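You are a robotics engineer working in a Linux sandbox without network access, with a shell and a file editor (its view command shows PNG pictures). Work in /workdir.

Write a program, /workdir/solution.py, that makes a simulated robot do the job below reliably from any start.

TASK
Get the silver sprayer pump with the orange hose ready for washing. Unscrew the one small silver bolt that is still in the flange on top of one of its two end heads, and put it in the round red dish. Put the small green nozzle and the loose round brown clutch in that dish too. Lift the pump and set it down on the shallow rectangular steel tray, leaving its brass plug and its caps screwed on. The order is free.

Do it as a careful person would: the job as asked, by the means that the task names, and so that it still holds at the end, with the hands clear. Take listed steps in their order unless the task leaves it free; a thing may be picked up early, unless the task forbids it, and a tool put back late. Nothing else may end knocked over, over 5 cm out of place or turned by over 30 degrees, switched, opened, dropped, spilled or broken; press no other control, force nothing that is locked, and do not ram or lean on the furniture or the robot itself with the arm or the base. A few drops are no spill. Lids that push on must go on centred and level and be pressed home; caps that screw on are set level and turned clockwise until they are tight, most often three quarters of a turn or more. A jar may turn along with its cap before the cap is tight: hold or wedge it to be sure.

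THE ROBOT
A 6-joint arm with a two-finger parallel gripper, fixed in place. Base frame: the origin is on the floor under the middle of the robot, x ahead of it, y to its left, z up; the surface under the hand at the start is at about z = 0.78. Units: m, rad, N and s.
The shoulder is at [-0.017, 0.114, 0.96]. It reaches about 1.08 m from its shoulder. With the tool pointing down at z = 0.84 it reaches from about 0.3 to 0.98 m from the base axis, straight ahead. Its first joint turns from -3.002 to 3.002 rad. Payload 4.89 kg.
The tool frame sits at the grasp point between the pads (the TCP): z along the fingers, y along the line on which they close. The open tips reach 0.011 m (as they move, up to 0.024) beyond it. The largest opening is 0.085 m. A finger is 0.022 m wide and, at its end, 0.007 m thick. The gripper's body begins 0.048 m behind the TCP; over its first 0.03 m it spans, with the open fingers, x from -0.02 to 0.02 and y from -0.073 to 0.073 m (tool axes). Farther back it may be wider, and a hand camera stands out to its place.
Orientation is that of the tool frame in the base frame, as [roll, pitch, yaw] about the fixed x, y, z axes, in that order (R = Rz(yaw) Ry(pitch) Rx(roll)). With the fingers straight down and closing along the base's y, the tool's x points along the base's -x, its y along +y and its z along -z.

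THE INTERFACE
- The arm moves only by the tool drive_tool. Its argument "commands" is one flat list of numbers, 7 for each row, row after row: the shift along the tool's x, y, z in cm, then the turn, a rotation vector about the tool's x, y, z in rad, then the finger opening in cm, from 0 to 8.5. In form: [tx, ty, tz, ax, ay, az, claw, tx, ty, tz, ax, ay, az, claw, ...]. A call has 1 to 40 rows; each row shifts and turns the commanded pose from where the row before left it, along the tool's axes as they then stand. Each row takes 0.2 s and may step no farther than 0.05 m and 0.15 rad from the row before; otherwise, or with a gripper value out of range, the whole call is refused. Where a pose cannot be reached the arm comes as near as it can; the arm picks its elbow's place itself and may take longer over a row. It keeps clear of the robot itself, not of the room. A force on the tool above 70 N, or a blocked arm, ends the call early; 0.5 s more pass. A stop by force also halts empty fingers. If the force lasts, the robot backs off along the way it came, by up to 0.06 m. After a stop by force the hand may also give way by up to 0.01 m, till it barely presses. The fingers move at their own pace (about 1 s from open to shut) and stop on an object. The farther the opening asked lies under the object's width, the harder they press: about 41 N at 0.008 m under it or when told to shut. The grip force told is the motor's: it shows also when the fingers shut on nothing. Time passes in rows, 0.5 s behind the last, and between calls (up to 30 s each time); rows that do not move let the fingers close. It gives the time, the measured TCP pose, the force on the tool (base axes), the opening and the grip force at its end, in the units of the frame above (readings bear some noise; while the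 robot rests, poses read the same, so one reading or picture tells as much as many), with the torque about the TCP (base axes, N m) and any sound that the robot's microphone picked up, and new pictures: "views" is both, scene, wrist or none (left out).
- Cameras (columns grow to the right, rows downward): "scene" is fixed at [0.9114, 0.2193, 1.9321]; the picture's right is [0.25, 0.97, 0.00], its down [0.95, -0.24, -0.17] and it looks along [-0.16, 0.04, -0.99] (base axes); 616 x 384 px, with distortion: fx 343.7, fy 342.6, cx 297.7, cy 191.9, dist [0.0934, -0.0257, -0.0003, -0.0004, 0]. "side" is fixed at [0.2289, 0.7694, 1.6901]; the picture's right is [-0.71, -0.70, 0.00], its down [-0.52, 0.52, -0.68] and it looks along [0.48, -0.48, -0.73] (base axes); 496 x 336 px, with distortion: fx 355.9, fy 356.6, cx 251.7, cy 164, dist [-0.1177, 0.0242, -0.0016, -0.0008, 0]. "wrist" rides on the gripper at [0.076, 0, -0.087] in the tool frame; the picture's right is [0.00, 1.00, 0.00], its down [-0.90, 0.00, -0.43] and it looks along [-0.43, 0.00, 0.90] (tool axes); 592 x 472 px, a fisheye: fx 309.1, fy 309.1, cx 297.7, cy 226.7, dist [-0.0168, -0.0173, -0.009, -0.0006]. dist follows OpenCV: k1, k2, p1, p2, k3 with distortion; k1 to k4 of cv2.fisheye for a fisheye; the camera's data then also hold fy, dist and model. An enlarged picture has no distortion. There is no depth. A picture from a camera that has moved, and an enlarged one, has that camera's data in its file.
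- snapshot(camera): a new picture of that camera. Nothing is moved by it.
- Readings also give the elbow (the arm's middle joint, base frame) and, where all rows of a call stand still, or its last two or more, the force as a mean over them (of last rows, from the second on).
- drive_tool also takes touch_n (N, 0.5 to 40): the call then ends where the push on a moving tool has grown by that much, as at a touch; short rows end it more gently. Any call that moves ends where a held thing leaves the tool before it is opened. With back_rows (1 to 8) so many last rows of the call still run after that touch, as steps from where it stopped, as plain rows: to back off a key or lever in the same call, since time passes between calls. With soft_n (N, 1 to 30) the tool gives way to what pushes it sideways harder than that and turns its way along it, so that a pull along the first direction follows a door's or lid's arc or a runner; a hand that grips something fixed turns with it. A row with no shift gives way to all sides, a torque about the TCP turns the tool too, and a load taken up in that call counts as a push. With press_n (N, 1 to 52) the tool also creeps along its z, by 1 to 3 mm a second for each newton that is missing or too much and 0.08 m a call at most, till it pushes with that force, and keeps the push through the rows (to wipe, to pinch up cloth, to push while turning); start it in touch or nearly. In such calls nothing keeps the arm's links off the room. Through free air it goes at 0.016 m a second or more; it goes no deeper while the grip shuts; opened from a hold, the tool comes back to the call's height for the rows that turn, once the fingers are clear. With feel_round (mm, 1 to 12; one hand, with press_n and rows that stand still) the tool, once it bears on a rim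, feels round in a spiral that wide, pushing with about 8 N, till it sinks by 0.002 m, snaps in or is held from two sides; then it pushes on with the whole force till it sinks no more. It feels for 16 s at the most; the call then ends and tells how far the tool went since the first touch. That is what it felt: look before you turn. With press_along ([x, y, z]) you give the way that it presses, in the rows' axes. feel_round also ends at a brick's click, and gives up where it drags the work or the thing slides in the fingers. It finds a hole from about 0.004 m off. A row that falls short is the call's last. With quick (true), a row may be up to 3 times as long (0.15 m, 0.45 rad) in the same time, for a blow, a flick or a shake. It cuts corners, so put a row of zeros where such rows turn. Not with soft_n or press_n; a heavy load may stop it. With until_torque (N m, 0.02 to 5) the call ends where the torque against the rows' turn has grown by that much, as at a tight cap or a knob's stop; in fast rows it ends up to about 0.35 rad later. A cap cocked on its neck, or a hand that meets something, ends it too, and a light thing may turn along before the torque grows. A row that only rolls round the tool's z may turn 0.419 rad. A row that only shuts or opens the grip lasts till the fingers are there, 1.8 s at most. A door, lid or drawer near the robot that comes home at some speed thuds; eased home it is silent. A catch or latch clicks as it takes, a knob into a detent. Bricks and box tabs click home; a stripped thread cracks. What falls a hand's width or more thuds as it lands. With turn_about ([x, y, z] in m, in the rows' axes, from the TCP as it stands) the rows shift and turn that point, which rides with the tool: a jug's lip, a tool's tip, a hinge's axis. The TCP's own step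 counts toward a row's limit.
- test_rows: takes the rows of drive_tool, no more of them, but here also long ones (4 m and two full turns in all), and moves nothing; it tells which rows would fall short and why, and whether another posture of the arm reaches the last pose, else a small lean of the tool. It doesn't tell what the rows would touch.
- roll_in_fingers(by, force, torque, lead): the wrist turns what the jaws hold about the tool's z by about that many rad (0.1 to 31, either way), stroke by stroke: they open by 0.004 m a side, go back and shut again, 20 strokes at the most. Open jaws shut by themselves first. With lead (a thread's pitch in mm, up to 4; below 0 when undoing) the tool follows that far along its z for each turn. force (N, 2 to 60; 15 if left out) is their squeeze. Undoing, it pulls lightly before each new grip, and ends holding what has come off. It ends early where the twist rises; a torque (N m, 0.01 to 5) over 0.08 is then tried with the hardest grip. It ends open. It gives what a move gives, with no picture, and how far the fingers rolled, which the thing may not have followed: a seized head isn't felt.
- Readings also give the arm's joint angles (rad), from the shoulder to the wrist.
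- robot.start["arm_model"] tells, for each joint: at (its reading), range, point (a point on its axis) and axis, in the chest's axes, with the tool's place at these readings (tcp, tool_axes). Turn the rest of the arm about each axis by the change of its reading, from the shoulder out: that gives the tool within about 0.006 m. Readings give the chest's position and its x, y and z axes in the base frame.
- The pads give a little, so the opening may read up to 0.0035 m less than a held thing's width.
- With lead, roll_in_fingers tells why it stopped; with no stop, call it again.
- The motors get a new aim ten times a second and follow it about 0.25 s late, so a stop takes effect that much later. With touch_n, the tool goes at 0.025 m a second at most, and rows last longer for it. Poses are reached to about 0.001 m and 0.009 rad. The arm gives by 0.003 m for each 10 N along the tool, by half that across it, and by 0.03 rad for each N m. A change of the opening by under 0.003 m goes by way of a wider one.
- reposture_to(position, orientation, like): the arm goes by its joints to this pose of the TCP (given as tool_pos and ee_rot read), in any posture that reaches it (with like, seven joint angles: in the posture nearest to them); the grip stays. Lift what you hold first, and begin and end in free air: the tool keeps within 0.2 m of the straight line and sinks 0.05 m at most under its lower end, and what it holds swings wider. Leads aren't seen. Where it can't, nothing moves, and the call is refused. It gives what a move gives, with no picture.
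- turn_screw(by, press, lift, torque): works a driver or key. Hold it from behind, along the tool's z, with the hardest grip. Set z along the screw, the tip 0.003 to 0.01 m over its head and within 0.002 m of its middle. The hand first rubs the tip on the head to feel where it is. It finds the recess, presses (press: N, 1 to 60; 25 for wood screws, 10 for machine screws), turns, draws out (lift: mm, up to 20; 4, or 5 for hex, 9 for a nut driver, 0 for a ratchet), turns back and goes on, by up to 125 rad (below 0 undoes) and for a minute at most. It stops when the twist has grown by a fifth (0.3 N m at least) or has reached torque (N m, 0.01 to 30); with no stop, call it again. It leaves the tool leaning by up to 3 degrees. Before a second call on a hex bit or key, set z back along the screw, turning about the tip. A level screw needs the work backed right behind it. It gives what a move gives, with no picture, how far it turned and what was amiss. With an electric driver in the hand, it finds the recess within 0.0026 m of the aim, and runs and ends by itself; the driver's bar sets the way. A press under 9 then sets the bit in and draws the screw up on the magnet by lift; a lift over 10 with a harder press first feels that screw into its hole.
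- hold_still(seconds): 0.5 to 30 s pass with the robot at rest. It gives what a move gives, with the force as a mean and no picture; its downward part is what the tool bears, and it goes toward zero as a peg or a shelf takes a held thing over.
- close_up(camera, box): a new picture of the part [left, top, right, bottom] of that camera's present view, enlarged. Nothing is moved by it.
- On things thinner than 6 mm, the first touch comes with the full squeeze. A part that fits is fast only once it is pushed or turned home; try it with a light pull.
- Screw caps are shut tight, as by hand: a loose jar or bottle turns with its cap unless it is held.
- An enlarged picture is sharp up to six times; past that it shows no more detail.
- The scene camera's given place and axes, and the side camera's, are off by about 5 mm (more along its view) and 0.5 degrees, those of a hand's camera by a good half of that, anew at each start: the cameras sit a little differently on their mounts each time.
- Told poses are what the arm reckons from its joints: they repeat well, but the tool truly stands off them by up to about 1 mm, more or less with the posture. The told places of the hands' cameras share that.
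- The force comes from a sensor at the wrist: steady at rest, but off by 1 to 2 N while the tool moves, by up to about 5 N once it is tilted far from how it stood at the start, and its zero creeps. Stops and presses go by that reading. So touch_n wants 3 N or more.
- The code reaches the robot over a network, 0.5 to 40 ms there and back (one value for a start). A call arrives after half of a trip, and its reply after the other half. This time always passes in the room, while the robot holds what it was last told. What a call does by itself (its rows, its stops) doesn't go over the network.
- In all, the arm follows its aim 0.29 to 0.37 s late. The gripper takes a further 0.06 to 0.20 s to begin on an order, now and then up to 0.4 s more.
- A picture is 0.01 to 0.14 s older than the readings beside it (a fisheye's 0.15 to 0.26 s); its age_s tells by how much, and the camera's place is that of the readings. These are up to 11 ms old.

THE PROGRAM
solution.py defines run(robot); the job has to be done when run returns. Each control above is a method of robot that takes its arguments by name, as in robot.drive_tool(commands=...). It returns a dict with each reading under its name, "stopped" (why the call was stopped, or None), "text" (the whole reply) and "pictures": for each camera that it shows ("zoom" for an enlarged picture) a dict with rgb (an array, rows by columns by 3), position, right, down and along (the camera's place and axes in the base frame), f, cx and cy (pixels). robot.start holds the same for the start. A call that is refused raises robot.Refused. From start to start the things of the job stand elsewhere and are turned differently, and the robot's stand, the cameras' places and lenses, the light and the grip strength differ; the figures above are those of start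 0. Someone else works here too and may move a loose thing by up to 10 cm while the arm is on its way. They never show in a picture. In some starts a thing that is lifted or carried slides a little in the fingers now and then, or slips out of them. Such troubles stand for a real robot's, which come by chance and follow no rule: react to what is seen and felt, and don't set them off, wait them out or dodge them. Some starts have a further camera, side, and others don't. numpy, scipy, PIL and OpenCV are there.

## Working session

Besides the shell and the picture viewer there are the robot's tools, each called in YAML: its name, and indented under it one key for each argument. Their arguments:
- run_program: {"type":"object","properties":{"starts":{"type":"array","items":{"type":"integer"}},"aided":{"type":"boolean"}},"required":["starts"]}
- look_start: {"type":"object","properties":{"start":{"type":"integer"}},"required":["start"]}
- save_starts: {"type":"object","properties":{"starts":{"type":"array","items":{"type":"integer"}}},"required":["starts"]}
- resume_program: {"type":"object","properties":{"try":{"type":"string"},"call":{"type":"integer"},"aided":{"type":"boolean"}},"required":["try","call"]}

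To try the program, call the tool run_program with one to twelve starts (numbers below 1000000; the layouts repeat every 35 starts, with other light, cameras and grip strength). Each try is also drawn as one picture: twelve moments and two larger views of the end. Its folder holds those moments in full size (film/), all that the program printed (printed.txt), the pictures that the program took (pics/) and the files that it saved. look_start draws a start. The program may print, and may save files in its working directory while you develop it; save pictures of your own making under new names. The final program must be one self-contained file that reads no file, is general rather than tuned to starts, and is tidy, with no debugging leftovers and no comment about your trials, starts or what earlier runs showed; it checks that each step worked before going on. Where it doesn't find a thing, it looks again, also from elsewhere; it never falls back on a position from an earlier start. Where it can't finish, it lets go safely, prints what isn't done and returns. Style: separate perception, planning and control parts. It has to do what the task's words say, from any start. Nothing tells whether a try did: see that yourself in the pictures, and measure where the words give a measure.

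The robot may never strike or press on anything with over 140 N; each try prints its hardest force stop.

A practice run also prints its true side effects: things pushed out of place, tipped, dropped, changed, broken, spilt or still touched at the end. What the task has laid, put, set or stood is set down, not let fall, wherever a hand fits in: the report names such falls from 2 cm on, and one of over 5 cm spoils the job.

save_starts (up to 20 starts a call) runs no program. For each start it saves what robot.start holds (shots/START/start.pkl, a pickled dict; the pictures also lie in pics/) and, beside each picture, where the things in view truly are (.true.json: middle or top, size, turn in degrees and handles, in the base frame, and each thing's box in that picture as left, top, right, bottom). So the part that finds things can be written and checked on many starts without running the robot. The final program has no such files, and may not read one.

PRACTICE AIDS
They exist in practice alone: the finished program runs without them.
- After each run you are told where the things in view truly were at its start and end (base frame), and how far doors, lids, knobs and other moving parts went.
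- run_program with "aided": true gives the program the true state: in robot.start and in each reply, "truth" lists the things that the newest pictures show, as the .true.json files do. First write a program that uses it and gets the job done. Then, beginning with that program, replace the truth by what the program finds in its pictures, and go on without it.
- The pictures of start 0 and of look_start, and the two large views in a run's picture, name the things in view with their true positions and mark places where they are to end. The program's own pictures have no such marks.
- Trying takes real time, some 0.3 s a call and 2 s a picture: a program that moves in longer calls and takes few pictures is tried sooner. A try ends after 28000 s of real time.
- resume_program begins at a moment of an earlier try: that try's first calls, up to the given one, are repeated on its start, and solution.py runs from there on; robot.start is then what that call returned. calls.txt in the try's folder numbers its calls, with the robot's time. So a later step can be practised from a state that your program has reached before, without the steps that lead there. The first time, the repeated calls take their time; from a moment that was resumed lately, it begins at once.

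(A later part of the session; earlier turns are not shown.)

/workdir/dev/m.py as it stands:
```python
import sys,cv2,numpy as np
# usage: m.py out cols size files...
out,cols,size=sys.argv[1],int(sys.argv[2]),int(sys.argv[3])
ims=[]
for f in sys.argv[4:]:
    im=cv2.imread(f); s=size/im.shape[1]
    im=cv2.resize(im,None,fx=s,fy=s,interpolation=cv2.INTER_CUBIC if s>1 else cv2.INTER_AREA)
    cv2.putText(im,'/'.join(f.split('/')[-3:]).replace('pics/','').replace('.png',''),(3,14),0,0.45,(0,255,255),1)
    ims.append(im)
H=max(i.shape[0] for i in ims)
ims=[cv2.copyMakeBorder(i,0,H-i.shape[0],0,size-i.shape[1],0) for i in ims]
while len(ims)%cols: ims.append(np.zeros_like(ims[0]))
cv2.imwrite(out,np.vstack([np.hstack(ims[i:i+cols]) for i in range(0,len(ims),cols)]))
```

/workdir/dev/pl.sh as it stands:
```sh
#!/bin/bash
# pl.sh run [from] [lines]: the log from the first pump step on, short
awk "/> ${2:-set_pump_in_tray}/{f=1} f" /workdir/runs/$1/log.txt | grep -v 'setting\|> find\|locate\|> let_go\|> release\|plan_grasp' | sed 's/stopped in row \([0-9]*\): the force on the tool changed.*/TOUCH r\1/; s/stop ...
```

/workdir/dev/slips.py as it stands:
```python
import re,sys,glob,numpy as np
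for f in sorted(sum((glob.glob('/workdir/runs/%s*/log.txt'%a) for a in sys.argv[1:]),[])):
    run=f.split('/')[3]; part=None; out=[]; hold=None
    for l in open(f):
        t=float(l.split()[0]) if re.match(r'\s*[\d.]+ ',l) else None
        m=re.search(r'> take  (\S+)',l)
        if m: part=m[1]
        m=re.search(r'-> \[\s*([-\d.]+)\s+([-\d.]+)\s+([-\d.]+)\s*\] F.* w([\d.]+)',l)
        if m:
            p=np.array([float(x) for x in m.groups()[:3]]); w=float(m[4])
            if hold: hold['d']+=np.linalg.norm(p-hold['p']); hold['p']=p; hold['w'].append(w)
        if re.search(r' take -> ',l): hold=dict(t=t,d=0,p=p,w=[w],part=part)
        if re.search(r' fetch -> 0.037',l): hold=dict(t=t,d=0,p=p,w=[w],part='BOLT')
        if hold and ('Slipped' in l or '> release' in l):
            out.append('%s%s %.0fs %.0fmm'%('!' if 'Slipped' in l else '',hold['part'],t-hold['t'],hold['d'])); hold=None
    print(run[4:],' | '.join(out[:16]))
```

run_program:
  starts: [40,46]
  aided: true

```text
start 40: the program ran to its end; ended at 3939 s after 1722 calls; force stops 1, the hardest at 70 N; side effects: cover nut tipped; picture: runs/038_start40/film.png
truly, at the start (base frame, m): green nozzle middle [0.644, 0.41, 0.784], turned -158.0 degrees; red tank lid middle [1.038, 0.051, 0.794], turned -71.0 degrees; sprayer pump middle [0.769, 0.525, 0.825], turned -82.0 degrees; steel parts tray middle [0.45, 0.28, 0.791], turned -90.0 degrees; loose clutch middle [0.646, 0.371, 0.785], turned -90.0 degrees; long T-spanner middle [0.702, 0.036, 0.796], turned 16.0 degrees; small screwdriver middle [0.595, 0.099, 0.786], turned 162.0 degrees; 4.5 mm T-handle hex key middle [0.666, 0.018, 0.785], turned -80.0 degrees; green screwdriver middle [0.755, -0.264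, 0.941], turned -58.0 degrees; 3 mm T-handle hex key middle [0.714, 0.002, 0.787], turned -117.0 degrees; blue rag middle [0.72, 0.117, 0.793]; cleaning brush middle [0.806, -0.244, 0.94], turned 122.0 degrees; 19 mm plug spanner middle [0.834, -0.208, 0.945], turned -59.0 degrees; yellow screwdriver middle [0.888, -0.19, 0.943], turned -59.0 degrees; 4 mm T-handle hex key middle [0.794, 0.041, 0.785], turned -86.0 degrees; steel pin middle [0.8, 0.084, 0.789], turned -172.0 degrees
truly, at the end (base frame, m): green nozzle middle [0.644, 0.41, 0.784], turned -158.0 degrees; red tank lid middle [1.038, 0.051, 0.794], turned -71.0 degrees; sprayer pump middle [0.569, 0.274, 0.835], turned -2.0 degrees; steel parts tray middle [0.463, 0.274, 0.791], turned -92.0 degrees; loose clutch middle [0.648, 0.381, 0.785], turned -95.0 degrees; drain plug middle [0.581, 0.328, 0.872], turned -2.0 degrees; grease cup middle [0.48, 0.269, 0.868], turned 178.0 degrees; oil cap middle [0.572, 0.361, 0.836], turned -2.0 degrees; clutch drum middle [0.567, 0.196, 0.838], turned to 1.1 degrees (shut 0.0, open 360.0); grease cup middle [0.661, 0.263, 0.818], turned 178.0 degrees; head bolt middle [0.694, 0.327, 0.828], turned -2.0 degrees; 10 mm spanner middle [0.732, 0.382, 0.783], turned -91.0 degrees; small screwdriver middle [0.595, 0.099, 0.786], turned 162.0 degrees; blue rag middle [0.72, 0.117, 0.793]; short T-spanner middle [0.544, 0.56, 0.786], turned 18.0 degrees; 4.5 mm T-handle hex key middle [0.666, 0.018, 0.785], turned -80.0 degrees
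truly, parts that move: clutch drum turns from 0 (shut) to 360 (open) degrees: 0 at the start, -0.4 to 1.2 on the way, 1.1 at the end; clutch rotor turns from 0 (shut) to 360 (open) degrees: 0 at the start, 0 to 0 on the way, 0 at the end; primer bulb slides from 0 (shut) to 6 (open) mm: -0 at the start, -0 to -0 on the way, -0 at the end
While trying to pump: what the fingers held has slipped out.
While trying to pump: what the fingers held has slipped out.
While trying to pump: what the fingers held has slipped out.
While trying to pump: what the fingers held has slipped out.
what the fingers held has slipped out
While trying to pump: what the fingers held has slipped out.
While trying to pump: what the fingers held has slipped out.
While trying to pump: what the fingers held has slipped out.
While trying to pump: what the fingers held has slipped out.
While trying to pump: what the fingers held has slipped out.
While trying to pump: what the fingers held has slipped out.
While trying to pump: what the fingers held has slipped out.
While trying to pump: what the fingers held has slipped out.
While trying to pump: what the fingers held has slipped out.
While trying to pump: what the fingers held has slipped out.
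While trying to pump: what the fingers held has slipped out.
While trying to pump: what the fingers held has slipped out.
what the fingers held has slipped out
While trying to pump: what the fingers held has slipped out.
While trying to pump: what the fingers held has slipped out.
While trying to pump: what the fingers held has slipped out.
While trying to pump: what the fingers held has slipped out.

start 46: the program ran to its end; ended at 1204 s after 511 calls; force stops 0; side effects: none; picture: runs/038_start46/film.png
truly, at the start (base frame, m): green nozzle middle [0.644, 0.36, 0.784], turned -158.0 degrees; red tank lid middle [1.012, 0.019, 0.794], turned 22.0 degrees; sprayer pump middle [0.77, 0.475, 0.825], turned -82.0 degrees; steel parts tray middle [0.45, 0.23, 0.791], turned -90.0 degrees; loose clutch middle [0.646, 0.32, 0.785], turned -90.0 degrees; clutch rotor middle [0.425, 0.675, 0.84], turned to -0.0 degrees (shut 0.0, open 360.0); stripped engine middle [0.451, 0.697, 0.844], turned -90.0 degrees; short T-spanner middle [0.544, 0.51, 0.786], turned 18.0 degrees; primer bulb middle [0.395, 0.737, 0.873], slid to -0.0 (shut 0.0, open 0.006); choke lever middle [0.437, 0.771, 0.893], turned to 0.0 degrees (shut 0.0, open 60.0); clutch rotor middle [0.661, 0.635, 0.846], turned to 0.0 degrees (shut 0.0, open 360.0); clutch drum middle [0.693, 0.464, 0.825], turned to 0.0 degrees (shut 0.0, open 360.0); black-hooded engine middle [0.679, 0.686, 0.87], turned -90.0 degrees; grease cup middle [0.749, 0.567, 0.833], turned 98.0 degrees; valve cover middle [0.693, 0.593, 0.787], turned -70.0 degrees; square timber block middle [0.615, 0.712, 0.798], turned -90.0 degrees
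truly, at the end (base frame, m): green nozzle middle [0.644, 0.36, 0.784], turned -158.0 degrees; red tank lid middle [1.012, 0.019, 0.794], turned 22.0 degrees; sprayer pump middle [0.458, 0.234, 0.826], turned -2.0 degrees; steel parts tray middle [0.456, 0.23, 0.791], turned -92.0 degrees; loose clutch middle [0.646, 0.32, 0.785], turned -90.0 degrees; drain plug middle [0.46, 0.287, 0.866], turned -2.0 degrees; clutch drum middle [0.456, 0.157, 0.826], turned to 1.3 degrees (shut 0.0, open 360.0); grease cup middle [0.364, 0.229, 0.834], turned 178.0 degrees; grease cup middle [0.552, 0.223, 0.834], turned 178.0 degrees; oil cap middle [0.461, 0.321, 0.83], turned -2.0 degrees; head bolt middle [0.581, 0.287, 0.854], turned -2.0 degrees; small screwdriver middle [0.595, 0.049, 0.786], turned 162.0 degrees; 4.5 mm T-handle hex key middle [0.666, -0.032, 0.785], turned -80.0 degrees; blue rag middle [0.72, 0.067, 0.793]; long T-spanner middle [0.702, -0.014, 0.796], turned 16.0 degrees; 10 mm spanner middle [0.729, 0.332, 0.783], turned -92.0 degrees
truly, parts that move: clutch rotor turns from 0 (shut) to 360 (open) degrees: -0 at the start, -0 to -0 on the way, -0 at the end; primer bulb slides from 0 (shut) to 6 (open) mm: -0 at the start, -0 to -0 on the way, -0 at the end; choke lever turns from 0 (shut) to 60 (open) degrees: 0 at the start, 0 to 0 on the way, 0 at the end; clutch rotor turns from 0 (shut) to 360 (open) degrees: 0 at the start, 0 to 0 on the way, 0 at the end; clutch drum turns from 0 (shut) to 360 (open) degrees: 0 at the start, -0.1 to 1.3 on the way, 1.3 at the end; clutch rotor turns from 0 (shut) to 360 (open) degrees: 0 at the start, 0 to 0 on the way, -0 at the end
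```

```bash
cd /workdir; f(){ grep -E 'TRUE (pump|steel)|OFFSET|size_up_pump ->|fit_in_space .* 0.00[2] |fit_in_space .* 0.012 |locate \[|^ *[0-9.]+ *!.*(take_pump |set_pump)|> (take_pump_home|lower_pump|bring_pump|take )' runs/$1/log.txt | sed 's/fit_in_space \(\[[^]]*\]\) pump P([^)]*) \([0-9.]*\) .*->/fit \2 ->/; s/locate \(\[[^]]*\]\) tray P([^)]*) .*->/tray \1 ->/; s/> \(lower_pump\|take_pump_home\|bring_pump\).*/> \1/; s/size_up_pump -> \[\[V\([0-9]*\)[^]]*\]/SIZE V\1/; s/steel parts //; s/  */ /g' | cut -c1-110; }; f 038_start46
```

```text
 0.0 TRUE pump P(804.9 480.4 780.0 a7.9 s0.00) tilt 0
 0.0 TRUE tray [0.45, 0.23, 0.791] yaw -90.0 tilt 0
 49.3 fit 0.02 -> P(804.5 480.4 778.9 a8.2 l-0.5 r0.2 s0.42) 
 49.3 SIZE V11 P(806.1 479.7 780.8 a8.1 l0.5 r-0.2 s0.41)] 
 49.3 > bring_pump
 66.7 fit 0.002 -> P(806.9 479.9 780.4 a8.0 l1.0 r-0.3 s0.52) 
 102.7 TRUE pump P(618.5 299.7 816.6 a90.0 l-0.7 r0.0 s0.00) tilt 1
 102.7 > lower_pump
 112.6 TRUE pump P(447.4 267.2 815.2 a89.5 l-1.4 r0.5 s0.00) tilt 1
 112.6 fit 0.012 -> P(446.6 273.4 818.2 a89.7 l2.8 r1.2 s0.37) 
 126.0 TRUE pump P(448.5 268.3 781.0 a90.0 s0.00) tilt 0
 147.2 fit 0.02 -> P(447.6 270.1 781.8 a90.1 l1.2 r0.5 s0.34) 
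 147.2 SIZE V22 P(447.9 270.6 782.3 a90.1 l1.5 r0.7 s0.32)] 
 147.2 tray [V22 V23 V24] -> P(449.9 231.5 780.0 a-90.4 s0.16) 
 176.4 fit 0.02 -> P(448.0 269.3 780.8 a90.0 l0.6 r0.1 s0.32) 
 176.4 SIZE V27 P(447.7 270.7 782.1 a90.2 l1.6 r0.7 s0.29)] 
 176.4 OFFSET -14 0
 187.0 fit 0.002 -> P(449.0 271.5 781.4 a89.9 l2.3 r-0.1 s0.42) 
 205.5 > lower_pump
 208.1 TRUE pump P(448.5 253.1 814.3 a90.0 l-2.8 r0.0 s0.00) tilt 3
 208.1 fit 0.012 -> P(448.0 259.2 817.4 a89.7 l1.3 r0.8 s0.41) 
 221.1 TRUE pump P(448.5 248.7 783.7 a90.0 l-5.6 r0.0 s0.00) tilt 6
 221.1 TRUE tray [0.45, 0.231, 0.791] yaw -90.0 tilt 0
 243.2 fit 0.02 -> P(449.5 249.9 783.6 a89.9 l-4.9 r-0.3 s0.34) 
 243.2 SIZE V34 P(449.3 252.0 784.9 a89.9 l-3.5 r0.1 s0.31)] 
 243.2 tray [V34 V35 V36] -> P(449.7 218.7 780.0 a-90.1 s0.12) 
 255.1 fit 0.002 -> P(449.7 250.9 784.1 a90.0 l-4.3 r0.0 s0.42) 
 273.2 > take_pump_home
 307.6 TRUE pump P(804.8 481.7 780.0 a8.4 s0.00) tilt 0
 329.8 fit 0.02 -> P(804.6 481.7 778.2 a8.2 l-0.5 r0.7 s0.43) 
 329.8 SIZE V40 P(806.5 480.3 780.5 a8.2 l0.6 r-0.0 s0.42)] 
 329.8 > bring_pump
 344.6 fit 0.002 -> P(807.4 480.8 780.7 a8.2 l1.2 r-0.2 s0.53) 
 379.4 > lower_pump
 388.1 TRUE pump P(446.8 266.7 816.6 a90.5 l-0.7 r0.5 s0.00) tilt 1
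 388.1 fit 0.012 -> P(448.1 272.4 818.8 a90.6 l2.9 r-0.2 s0.40) 
 402.2 TRUE pump P(446.5 266.2 781.2 a90.0 l-1.4 r0.0 s0.00) tilt 1
 423.2 fit 0.02 -> P(446.4 268.4 781.4 a90.3 l0.1 r0.4 s0.34) 
 423.2 SIZE V49 P(446.3 269.1 782.4 a90.4 l0.5 r0.8 s0.31)] 
 423.2 tray [V49 V50 V51] -> P(449.7 231.6 780.0 a-89.9 s0.18) 
 452.5 fit 0.02 -> P(446.4 268.4 781.7 a90.3 l0.1 r0.4 s0.33) 
 452.5 SIZE V54 P(446.4 269.4 782.8 a90.4 l0.7 r0.6 s0.30)] 
 452.5 OFFSET 0 45
 463.5 fit 0.002 -> P(447.1 268.3 781.7 a90.4 l-0.1 r0.3 s0.40) 
 482.1 > lower_pump
 485.7 TRUE pump P(404.5 268.2 815.2 a90.0 l-1.4 r0.0 s0.00) tilt 1
 485.7 fit 0.012 -> P(405.2 269.9 815.0 a90.3 l-0.4 r-0.2 s0.40) 
 497.1 TRUE pump P(402.9 267.7 794.3 a89.3 l-2.2 r8.9 s0.00) tilt 9
 497.1 TRUE tray [0.449, 0.231, 0.791] yaw -90.0 tilt 0
 521.2 fit 0.02 -> P(403.2 269.4 794.7 a89.5 l-1.0 r8.5 s0.30) 
 521.2 SIZE V61 P(403.2 270.6 795.7 a89.5 l-0.3 r9.1 s0.27)] 
 521.2 tray [V61 V62 V63] -> P(461.2 230.7 780.0 a-88.4 s0.12) 
 533.2 fit 0.002 -> P(404.0 269.4 795.0 a89.5 l-1.1 r8.6 s0.35) 
 552.1 > take_pump_home
 589.9 TRUE pump P(805.9 478.4 780.0 a7.9 s0.00) tilt 0
 610.8 fit 0.02 -> P(806.7 478.2 779.3 a7.9 l-0.3 r0.2 s0.42) 
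 610.8 SIZE V67 P(807.9 477.7 780.8 a7.9 l0.4 r-0.3 s0.41)] 
 610.8 > bring_pump
 624.3 fit 0.002 -> P(809.1 478.0 780.1 a7.8 l1.2 r-0.3 s0.52) 
 660.0 > lower_pump
 669.6 TRUE pump P(446.5 267.6 816.7 a90.0 l-2.1 r0.0 s0.00) tilt 2
 669.6 fit 0.012 -> P(447.0 269.8 817.5 a90.0 l-0.8 r-0.1 s0.41) 
 682.9 TRUE pump P(446.2 270.3 781.0 a90.5 s0.00) tilt 0
 703.8 fit 0.02 -> P(446.9 271.7 780.8 a90.6 l0.6 r-0.3 s0.31) 
 703.8 SIZE V76 P(446.3 273.3 782.1 a90.6 l1.7 r0.4 s0.28)] 
 703.8 tray [V76 V77 V78] -> P(449.2 233.4 780.0 a-90.3 s0.15) 
 732.4 fit 0.02 -> P(446.1 272.0 781.1 a90.6 l0.9 r0.3 s0.33) 
 732.4 SIZE V81 P(446.4 273.1 782.1 a90.6 l1.5 r0.1 s0.30)] 
 732.4 OFFSET 22 0
 742.8 fit 0.002 -> P(447.3 271.8 781.5 a90.5 l0.7 r0.0 s0.41) 
 761.1 > lower_pump
 763.9 TRUE pump P(448.1 291.7 815.6 a90.0 l-0.7 r0.5 s0.00) tilt 1
 763.9 TRUE tray [0.449, 0.232, 0.791] yaw -90.0 tilt 0
 763.9 fit 0.012 -> P(448.7 296.9 818.3 a89.9 l3.0 r0.9 s0.41) 
 775.4 TRUE pump P(449.5 296.5 790.7 a90.0 l4.2 r0.0 s0.00) tilt 4
 775.4 TRUE tray [0.449, 0.233, 0.791] yaw -90.0 tilt 0
 796.5 fit 0.02 -> P(449.8 298.3 791.8 a90.1 l5.2 r0.0 s0.38) 
 796.5 SIZE V88 P(450.1 297.5 792.0 a90.1 l4.4 r0.1 s0.34)] 
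 796.5 tray [V88 V89 V90] -> P(448.3 232.9 780.0 a-89.4 s0.15) 
 807.2 fit 0.002 -> P(450.2 297.5 791.3 a90.0 l4.7 r-0.0 s0.37) 
 825.8 > lower_pump
 828.5 TRUE pump P(447.5 272.7 815.6 a90.0 l-0.7 r0.0 s0.00) tilt 0
 828.5 fit 0.012 -> P(448.9 278.5 818.3 a90.5 l3.4 r-0.9 s0.38) 
 840.6 TRUE pump P(447.2 272.3 781.0 a90.5 s0.00) tilt 0
 861.7 fit 0.02 -> P(447.1 273.2 780.9 a90.5 l0.6 r-0.0 s0.31) 
 861.7 SIZE V95 P(447.0 275.1 782.8 a90.5 l1.9 r0.2 s0.28)] 
 861.7 tray [V95 V96 V97] -> P(449.4 235.0 780.0 a-90.4 s0.15) 
 890.6 fit 0.02 -> P(446.6 273.9 781.7 a90.4 l1.2 r0.4 s0.34) 
 890.6 SIZE V100 P(447.2 274.6 782.4 a90.4 l1.6 r0.1 s0.31)] 
 890.6 OFFSET 0 -25
 901.2 fit 0.002 -> P(447.7 273.4 781.5 a90.4 l0.8 r0.1 s0.44) 
 919.7 > lower_pump
 922.6 TRUE pump P(474.5 268.2 815.2 a90.0 l-1.4 r0.0 s0.00) tilt 2
 922.6 fit 0.012 -> P(476.3 273.2 817.2 a89.9 l2.3 r-0.6 s0.40) 
 935.3 TRUE pump P(478.3 265.1 790.6 a90.1 l-2.8 r-7.4 s0.00) tilt 8
 935.3 TRUE tray [0.451, 0.233, 0.791] yaw -89.0 tilt 0
 956.9 fit 0.02 -> P(478.9 266.5 790.1 a90.0 l-2.5 r-7.1 s0.33) 
 956.9 SIZE V107 P(479.4 267.7 791.2 a90.0 l-1.9 r-7.7 s0.32)] 
 956.9 tray [V107 V108 V109] -> P(451.3 230.2 780.0 a-90.1 s0.15) 
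 967.5 fit 0.002 -> P(479.3 266.5 790.7 a89.8 l-2.6 r-7.4 s0.49) 
 985.0 > lower_pump
 988.0 TRUE pump P(449.9 268.7 814.6 a90.0 l-0.7 r-0.5 s0.00) tilt 1
 988.0 fit 0.012 -> P(450.8 270.7 815.2 a90.0 l0.1 r-0.5 s0.41) 
1000.3 TRUE pump P(449.5 268.2 781.2 a90.0 l-1.4 r0.0 s0.00) tilt 1
1021.2 fit 0.02 -> P(450.2 269.7 781.2 a90.0 l-0.3 r-0.1 s0.33) 
1021.2 SIZE V114 P(450.4 271.2 782.6 a90.1 l0.7 r0.1 s0.31)] 
1021.2 tray [V114 V115 V116] -> P(450.7 233.7 780.0 a-89.3 s0.16) 
1050.1 fit 0.02 -> P(450.2 269.5 781.2 a90.1 l-0.6 r-0.1 s0.31) 
1050.1 SIZE V119 P(449.9 271.4 782.9 a90.0 l0.8 r0.3 s0.28)] 
1050.1 OFFSET 0 100
1061.0 fit 0.002 -> P(450.7 270.5 781.6 a90.0 l-0.1 r-0.0 s0.39) 
1079.4 > lower_pump
1085.4 TRUE pump P(349.5 267.2 815.2 a90.0 l-1.4 r0.0 s0.00) tilt 2
1085.4 fit 0.012 -> P(349.6 268.5 814.9 a89.9 l-0.9 r-0.0 s0.39) 
1096.6 TRUE pump P(342.7 262.6 782.0 a86.5 l-2.8 r-10.4 s0.00) tilt 11
1096.6 TRUE tray [0.456, 0.23, 0.791] yaw -92.0 tilt 0
1133.0 fit 0.02 -> P(343.2 263.1 781.9 a86.9 l-2.7 r-10.1 s0.33) 
1133.0 SIZE V128 P(343.0 264.4 782.8 a87.0 l-1.9 r-10.2 s0.33)] 
1133.0 tray [V128 V129 V130] -> P(455.6 229.5 780.0 a-91.9 s0.29) 
1144.5 fit 0.002 -> P(343.1 264.3 782.3 a86.9 l-1.8 r-10.2 s0.46) 
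1163.0 > lower_pump
1169.4 TRUE pump P(457.7 267.7 817.6 a88.0 l-0.7 r-0.0 s0.00) tilt 1
1169.4 fit 0.012 -> P(458.9 269.2 817.5 a87.9 l-0.3 r-0.1 s0.38) 
1181.5 TRUE pump P(458.7 269.3 781.0 a88.0 s0.00) tilt 0
1203.5 fit 0.02 -> P(458.7 270.6 781.3 a88.4 l0.7 r0.1 s0.31) 
1203.5 SIZE V135 P(459.3 272.3 782.9 a88.4 l2.0 r-0.4 s0.28)] 
1203.5 tray [V135 V136 V137] -> P(455.8 233.1 780.0 a-91.9 s0.17) 
```

```bash
cd /workdir && cat > dev/pf.sh <<'EOF'
#!/bin/bash
grep -E 'TRUE (pump|steel)|OFFSET|size_up_pump ->|fit_in_space .* 0.00[2] |fit_in_space .* 0.012 |locate \[|^ *[0-9.]+ *!.*(take_pump |set_pump)|> (take_pump_home|lower_pump|bring_pump|take )|left the tool' /workdir/runs/$1/log.txt | sed 's/fit_in_space \(\[[^]]*\]\) pump P([^)]*) \([0-9.]*\) .*->/fit \2 ->/; s/locate \(\[[^]]*\]\) tray P([^)]*) .*->/tray \1 ->/; s/> \(lower_pump\|take_pump_home\|bring_pump\).*/> \1/; s/size_up_pump -> \[\[V\([0-9]*\)[^]]*\]/SIZE V\1/; s/steel parts //; s/stopped in row.*left the tool.*/LEFT/; s/  */ /g' | cut -c1-110
EOF
chmod +x dev/pf.sh; python3 dev/slips.py 038 | cut -c1-1500; grep -n 'LEFT\|left the tool' runs/038_start40/log.txt | cut -c1-120 | head -30; dev/pl.sh 038_start40 take_pump 32
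```

```text
start40 
start46 
304: 420.3    . #180 rows 5 touch -> [667.5 343.7 893.3] F[0.  0.1 0.6] Mz -0.01 w0.0 stopped in row 5: the held thing l
530: 712.4    . #311 rows 6 touch -> [780.  530.8 900.8] F[-0.5 -0.1  1. ] Mz -0.02 w30.0 stopped in row 6: the held thi
839:1106.0    . #485 rows 5 touch -> [755.1 431.4 892.4] F[-0.3  0.   0.3] Mz 0.00 w1.3 stopped in row 5: the held thing
 61.1 > take_pump V11 P(806.5 531.1 780.6 a7.9 l0.6 r0.1 s0.53)
 61.1 . #30 rows 16 -> [782.5 528.1 917.2] F[ 0. -0.1 0. ] Mz 0.01 w85.3 
 65.7 fit_in_space [V16] pump P(806.5 531.1 780.6 a7.9 l0.6 r0.1 s0.53) 0.002 0.015 0.0008 -> P(807.1 530.7 780.5 a7.9 l1.3 r-0.1 s0.58) 
 65.7 . #32 rows 1 -> [781. 527.9 916.9] F[-0.1 -0.2 0. ] Mz 0.00 w85.3 
 67.3 . #33 rows 11 touch -> [782.1 528.7 863.6] F[0.2 0.4 0.9] Mz 0.00 w85.3 
 70.2 . #34 rows 13 touch -> [777.4 527.6 863.1] F[0.9 0. 0.3] Mz 0.05 w85.3 TOUCH r10
 72.7 . #35 rows 2 -> [777.4 527.6 863.1] F[ 0.8 -0.2 0.3] Mz 0.05 w85.3 
 73.7 . #36 rows 12 touch -> [777.6 527.6 853. ] F[0.4 0. 1.3] Mz 0.04 w85.3 TOUCH r12
 76.6 . #37 rows 2 -> [777.6 527.6 855.5] F[ 0. 0. -0.1] Mz 0.00 w85.3 
 77.7 . #38 rows 3 -> [778. 526.6 856. ] F[-3. -6.3 0.5] Mz 0.02 w79.2 
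 79.5 take_pump -> P(807.1 530.7 780.5 a7.9 l1.3 r-0.1 s0.58) 
 79.5 . #39 rows 9 -> [779. 526.7 861.2] F[ -0.1 -0.1 -19.8] Mz 0.00 w79.2 
 81.9 . #40 rows 5 touch -> [780.4 527. 892.2] F[ -0.3 -0.3 -21.9] Mz 0.00 w79.2 
 84.4 . #41 rows 2 -> [780.4 527. 892. ] F[ -0.2 -0.2 -21.8] Mz 0.00 w79.2 
 85.4 lift_pump -> [P(807.1 530.7 780.5 a7.9 l1.3 r-0.1 s0.58) T(778.0 526.6 856.0 y7.9 l1.3)] 
 85.4 . #42 rows 1 touch -> [780.4 527. 892. ] F[ -0.2 0. -22. ] Mz 0.00 w79.2 
 86.3 . #43 rows 16 touch -> [790.7 447.6 892.4] F[ 0.3 0.1 -21.4] Mz 0.01 w79.2 
 90.1 . #44 rows 40 touch -> [633.3 330.9 892.6] F[ 0.4 0. -21.6] Mz 0.00 w79.2 
 98.8 . #45 rows 3 touch -> [621.3 321.6 893.6] F[ 0.5 -0.3 -21.9] Mz 0.00 w79.2 
 100.0 . #46 rows 2 -> [621.4 322.1 893.2] F[ 0.4 0. -21.9] Mz 0.00 w79.2 
 101.9 TRUE pump P(620.8 336.7 810.0 a88.6 l-9.1 r0.5 s0.00) tilt 9
 101.9 > lower_pump P(807.1 530.7 780.5 a7.9 l1.3 r-0.1 s0.58) T(778.0 526.6 856.0 y7.9 l1.3) P(451.1 320.4 782.0 a89.8 s0.00)
 101.9 . #48 rows 35 touch -> [450. 292.2 894.7] F[ -0.4 0. -21.9] Mz 0.01 w79.2 
 109.8 . #49 rows 2 -> [450.1 292.2 894.6] F[ 0.1 -0.3 -22.1] Mz 0.01 w79.2 
 110.9 TRUE pump P(449.2 307.3 812.3 a88.5 l-8.4 r0.0 s0.00) tilt 9
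 110.9 fit_in_space [V18] pump P(449.8 319.7 818.4 a89.6 l-0.2 r0.2 s0.00) 0.012 0.12 0.0012 -> P(450.5 310.4 811.0 a88.6 l-7.0 r0.3 s0.38) 
 110.9 . #51 rows 4 -> [449.8 291.2 898.9] F[ -0.1 -0.3 -21.9] Mz 0.01 w79.2 
 113.0 . #52 rows 24 touch -> [449.6 291.5 862.3] F[ -0.7 -0.9 -19.6] Mz -0.02 w79.2 TOUCH r11
 115.7 . #53 rows 3 -> [449.5 291.3 862.4] F[-0.2 0.8 1.2] Mz 0.05 w85.3 
 117.1 . #54 rows 6 -> [449.6 291.1 892.2] F[ 0. 0.1 -0.8] Mz 0.01 w85.3 
 119.0 . #55 rows 3 -> [450.7 292.3 999.1] F[-0.2 -0.3 0. ] Mz 0.00 w85.3 
 121.1 > size_up_pump 
```

```bash
cd /workdir && dev/pf.sh 038_start40 | grep -v 'fit 0.02 \|fit 0.002' | cut -c1-88 | head -120
```

```text
 0.0 TRUE tray [0.45, 0.28, 0.791] yaw -90.0 tilt 0
 7.5 TRUE pump P(803.9 530.4 780.0 a7.9 s0.00) tilt 0
 50.0 SIZE V11 P(806.5 531.1 780.6 a7.9 l0.6 r0.1 s0.53)] 
 50.0 > bring_pump
 101.9 TRUE pump P(620.8 336.7 810.0 a88.6 l-9.1 r0.5 s0.00) tilt 9
 101.9 > lower_pump
 110.9 TRUE pump P(449.2 307.3 812.3 a88.5 l-8.4 r0.0 s0.00) tilt 9
 110.9 fit 0.012 -> P(450.5 310.4 811.0 a88.6 l-7.0 r0.3 s0.38) 
 123.9 TRUE pump P(448.8 316.2 781.2 a89.5 l-1.4 r-0.0 s0.00) tilt 1
 146.3 SIZE V21 P(450.2 318.8 781.3 a89.8 l-0.5 r-0.2 s0.49)] 
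 146.3 tray [V21 V22 V23] -> P(464.7 266.5 780.0 a76.5 s0.11) 
 174.9 > take_pump_home
 209.7 TRUE pump P(807.0 530.8 780.0 a6.9 s0.00) tilt 0
 209.7 TRUE tray [0.45, 0.279, 0.791] yaw -90.0 tilt 0
 231.0 SIZE V27 P(809.3 531.3 780.6 a7.0 l0.6 r-0.1 s0.53)] 
 231.0 > bring_pump
 280.7 > lower_pump
 289.4 TRUE pump P(449.2 309.3 810.3 a88.5 l-8.4 r0.0 s0.00) tilt 8
 289.4 fit 0.012 -> P(451.2 319.9 815.4 a88.3 l-1.9 r-0.9 s0.35) 
 302.9 TRUE pump P(449.8 318.3 781.0 a89.5 s0.00) tilt 0
 323.7 SIZE V36 P(450.8 321.3 781.4 a89.6 l0.8 r0.0 s0.48)] 
 323.7 tray [V36 V37 V38] -> P(463.9 265.4 780.0 a77.4 s0.11) 
 352.2 > take_pump_home
 363.3 ! set_pump_in_tray Slipped('what the fingers held has slipped out')
 371.6 TRUE pump P(676.7 365.2 784.7 a63.8 l-2.1 r10.9 s0.00) tilt 11
 392.9 SIZE V42 P(679.1 367.2 785.0 a63.4 l-0.9 r10.8 s0.48)] 
 392.9 > bring_pump
 420.3 . #180 rows 5 touch -> [667.5 343.7 893.3] F[0. 0.1 0.6] Mz -0.01 w0.0 LEFT
 422.6 ! set_pump_in_tray Slipped('what the fingers held has slipped out')
 429.4 TRUE pump P(680.0 353.7 783.5 a62.9 l-2.1 r9.9 s0.00) tilt 10
 451.9 SIZE V50 P(682.0 356.2 784.0 a62.8 l-1.3 r9.6 s0.49)] 
 451.9 > bring_pump
 485.8 ! set_pump_in_tray Slipped('what the fingers held has slipped out')
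 494.7 TRUE pump P(670.6 339.4 783.5 a51.4 l-2.1 r9.9 s0.00) tilt 10
 517.1 SIZE V58 P(673.1 340.8 784.2 a51.2 l-1.3 r9.8 s0.49)] 
 517.1 > bring_pump
 554.9 > lower_pump
 563.6 TRUE pump P(450.9 309.5 810.0 a88.0 l-7.0 r-0.5 s0.00) tilt 7
 563.6 fit 0.012 -> P(452.3 313.2 810.2 a87.8 l-5.1 r-0.9 s0.41) 
 575.7 TRUE pump P(450.5 318.3 781.0 a90.0 s0.00) tilt 0
 596.3 SIZE V67 P(451.8 319.9 781.1 a89.7 l0.4 r-0.1 s0.50)] 
 596.3 tray [V67 V68 V69] -> P(466.0 266.0 780.0 a76.8 s0.11) 
 624.5 > take_pump_home
 659.1 TRUE pump P(805.0 532.8 780.0 a6.9 s0.00) tilt 0
 680.7 SIZE V73 P(806.9 532.8 780.4 a6.8 l0.4 r-0.2 s0.54)] 
 680.7 > bring_pump
 712.4 . #311 rows 6 touch -> [780. 530.8 900.8] F[-0.5 -0.1 1. ] Mz -0.02 w30.0 LEFT
 714.0 ! set_pump_in_tray Slipped('what the fingers held has slipped out')
 722.2 TRUE pump P(799.1 532.6 780.0 a5.0 s0.00) tilt 0
 742.7 SIZE V81 P(801.1 532.1 780.3 a4.6 l0.6 r-0.0 s0.54)] 
 742.7 OFFSET -14 0
 768.9 > lower_pump
 794.6 TRUE pump P(462.0 294.1 786.2 a86.7 l-4.9 r-3.5 s0.00) tilt 6
 794.6 TRUE tray [0.45, 0.279, 0.791] yaw -91.0 tilt 0
 815.5 SIZE V87 P(463.0 296.5 785.9 a86.7 l-4.1 r-3.4 s0.52)] 
 815.5 tray [V87 V88 V89] -> P(450.3 255.9 780.0 a90.0 s0.16) 
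 843.5 > lower_pump
 845.8 TRUE pump P(448.9 288.2 811.4 a89.6 l-6.3 r1.0 s0.00) tilt 6
 845.8 fit 0.012 -> P(451.8 295.0 814.1 a89.4 l-2.2 r-1.1 s0.40) 
 857.3 TRUE pump P(450.5 287.7 784.7 a90.0 l-5.6 r0.0 s0.00) tilt 6
 878.0 SIZE V94 P(451.6 290.1 784.2 a89.5 l-5.0 r-0.3 s0.51)] 
 878.0 tray [V94 V95 V96] -> P(450.2 252.1 780.0 a90.0 s0.13) 
 906.2 > lower_pump
 908.1 TRUE pump P(449.0 279.1 809.6 a89.0 l-9.8 r0.0 s0.00) tilt 9
 908.1 TRUE tray [0.45, 0.278, 0.791] yaw -91.0 tilt 0
 908.1 fit 0.012 -> P(449.6 285.7 811.2 a88.6 l-5.7 r0.5 s0.36) 
 919.5 TRUE pump P(450.5 282.2 784.4 a90.0 l-6.3 r0.0 s0.00) tilt 6
 940.1 SIZE V101 P(452.0 284.4 784.0 a90.1 l-5.4 r-0.3 s0.50)] 
 940.1 tray [V101 V102 V103] -> P(450.6 278.8 780.0 a89.0 s0.15) 
 968.1 > lower_pump
 971.2 TRUE pump P(449.9 304.5 808.3 a87.9 l-10.5 r-0.5 s0.00) tilt 10
 971.2 fit 0.012 -> P(450.0 311.3 809.4 a87.7 l-6.4 r0.2 s0.35) 
 983.2 TRUE pump P(449.8 314.2 781.2 a89.5 l-1.4 r0.0 s0.00) tilt 1
1004.1 SIZE V108 P(450.8 316.8 781.5 a89.4 l-0.2 r-0.0 s0.50)] 
1004.1 tray [V108 V109 V110] -> P(467.6 262.7 780.0 a74.3 s0.10) 
1033.0 > take_pump_home
1050.0 ! set_pump_in_tray Slipped('what the fingers held has slipped out')
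1056.4 TRUE pump P(778.7 439.1 780.8 a19.0 l-6.3 r6.5 s0.00) tilt 9
1078.7 SIZE V114 P(780.9 439.6 781.0 a18.8 l-5.5 r5.8 s0.49)] 
1078.7 > bring_pump
1106.0 . #485 rows 5 touch -> [755.1 431.4 892.4] F[-0.3 0. 0.3] Mz 0.00 w1.3 LEFT
1108.5 ! set_pump_in_tray Slipped('what the fingers held has slipped out')
1114.9 TRUE pump P(775.8 439.0 781.7 a18.8 l-6.3 r6.4 s0.00) tilt 9
1135.8 SIZE V122 P(777.4 439.4 781.7 a18.5 l-6.3 r6.6 s0.48)] 
1135.8 > bring_pump
1177.7 > lower_pump
1184.4 ! set_pump_in_tray Slipped('what the fingers held has slipped out')
1193.0 TRUE pump P(483.5 318.4 793.9 a87.4 l-3.6 r-2.0 s0.00) tilt 4
1193.0 TRUE tray [0.456, 0.281, 0.791] yaw -91.0 tilt 0
1214.4 SIZE V130 P(484.8 321.0 793.9 a87.0 l-2.8 r-1.9 s0.50)] 
1214.4 tray [V130 V131 V132] -> P(455.9 282.0 780.0 a89.8 s0.19) 
1243.8 > lower_pump
1246.7 TRUE pump P(454.5 309.0 809.6 a89.1 l-9.9 r0.5 s0.00) tilt 10
1246.7 fit 0.012 -> P(454.8 316.0 810.2 a88.3 l-6.2 r1.1 s0.34) 
1258.7 TRUE pump P(455.2 320.3 781.0 a90.5 s0.00) tilt 0
1258.7 TRUE tray [0.457, 0.282, 0.791] yaw -91.0 tilt 0
1280.7 SIZE V137 P(456.6 322.9 781.1 a90.4 l0.7 r-0.0 s0.50)] 
1280.7 tray [V137 V138 V139] -> P(471.0 269.1 780.0 a76.8 s0.10) 
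1308.8 > take_pump_home
1342.5 TRUE pump P(804.9 531.0 780.0 a7.4 s0.00) tilt 0
1342.5 TRUE tray [0.457, 0.283, 0.791] yaw -91.0 tilt 0
1364.2 SIZE V143 P(806.5 531.6 780.3 a7.1 l0.2 r-0.2 s0.53)] 
1364.2 > bring_pump
1413.5 > lower_pump
1422.2 TRUE pump P(457.3 316.2 812.4 a88.5 l-6.3 r0.0 s0.00) tilt 6
1422.2 fit 0.012 -> P(459.8 323.3 815.5 a88.4 l-2.0 r-1.4 s0.40) 
1434.3 TRUE pump P(457.1 322.3 781.0 a89.0 s0.00) tilt 0
1455.8 SIZE V152 P(458.1 324.5 781.3 a88.9 l0.5 r-0.2 s0.49)] 
1455.8 tray [V152 V153 V154] -> P(470.3 270.0 780.0 a76.8 s0.10) 
1489.2 > take_pump_home
1522.7 TRUE pump P(806.0 530.8 780.0 a6.9 s0.00) tilt 0
1543.5 SIZE V158 P(808.0 531.5 780.5 a6.9 l0.3 r-0.1 s0.54)] 
1543.5 > bring_pump
1579.7 ! set_pump_in_tray Slipped('what the fingers held has slipped out')
1588.5 TRUE pump P(802.2 481.2 780.0 a4.4 s0.00) tilt 0
1609.1 SIZE V166 P(804.7 481.1 780.3 a4.2 l0.7 r-0.0 s0.54)] 
1609.1 OFFSET 0 45
1635.4 > lower_pump
1656.0 TRUE pump P(405.8 308.1 808.7 a88.6 l-9.8 r0.5 s0.00) tilt 9
1656.0 fit 0.012 -> P(408.0 313.1 808.2 a88.4 l-6.9 r0.2 s0.38) 
```

```bash
cd /workdir && cat runs/037_start40/printed.txt | head -16 | cut -c1-150; python3 dev/m.py v/a.png 3 540 runs/038_start40/V02[123].jpg runs/038_start46/V06[123].jpg
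```

```text
down tip [-23.2  -0.1  71.3] F [ 0.3 -0.1  0.6] M(mNm) [35. 35. 10.] w 85.3 g 0.1
True
side tip [-28.2   0.   70.6] F [0.4 0.2 0.2] M(mNm) [21.  7. 30.] w 85.3 g 0.0
back tip [-28.1  -0.   70.6] F [0.6 0.  0.5] M(mNm) [54. 23. 30.] w 85.3 g 0.0
True
floor tip [-28.   -0.1  62.6] F [-0.5 -0.5  0.7] M(mNm) [ 86. -32.  50.] w 85.3 g 0.1
grip tip [-28.2  -0.3  62.9] F [-3.  -3.2  2.2] M(mNm) [-18. -58.   0.] w 79.2 g 20.7
lift tip [-26.7   0.5  73. ] F [ -0.4  -0.6 -22. ] M(mNm) [139. -90. -10.] w 79.2 g 20.7
lift tip [-27.6  -0.5  97.6] F [ -0.1  -0.1 -21.9] M(mNm) [ 76. -31.   0.] w 79.2 g 20.1
bob tip [-28.1  -0.5 103.2] F [ -0.3  -0.4 -22.3] M(mNm) [132. -69. -10.] w 79.2 g 19.9
bob tip [-28.2  -0.3 103.2] F [ -0.   -0.3 -21.9] M(mNm) [113. -56.   0.] w 79.2 g 19.7
bob tip [-27.8  -0.  103.2] F [  0.1  -0.  -21.8] M(mNm) [ 76. -31.   0.] w 79.2 g 20.7
swing tip [-27.2  -0.1  98.3] F [ -0.1   0.  -21.8] M(mNm) [ 62. -59.  10.] w 79.2 g 20.6
swing tip [-27.7  -0.1  98.9] F [ -0.3   0.  -21.7] M(mNm) [  67. -100.   10.] w 79.2 g 20.4
set tip [-27.4  -0.2  66.7] F [ -1.2  -1.1 -17.2] M(mNm) [  82. -133.  -30.] w 79.2 g 19.9
down tip [-22.8  -0.3  70. ] F [ 0.2 -0.1  0.3] M(mNm) [32. 16.  0.] w 85.3 g 0.1
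```

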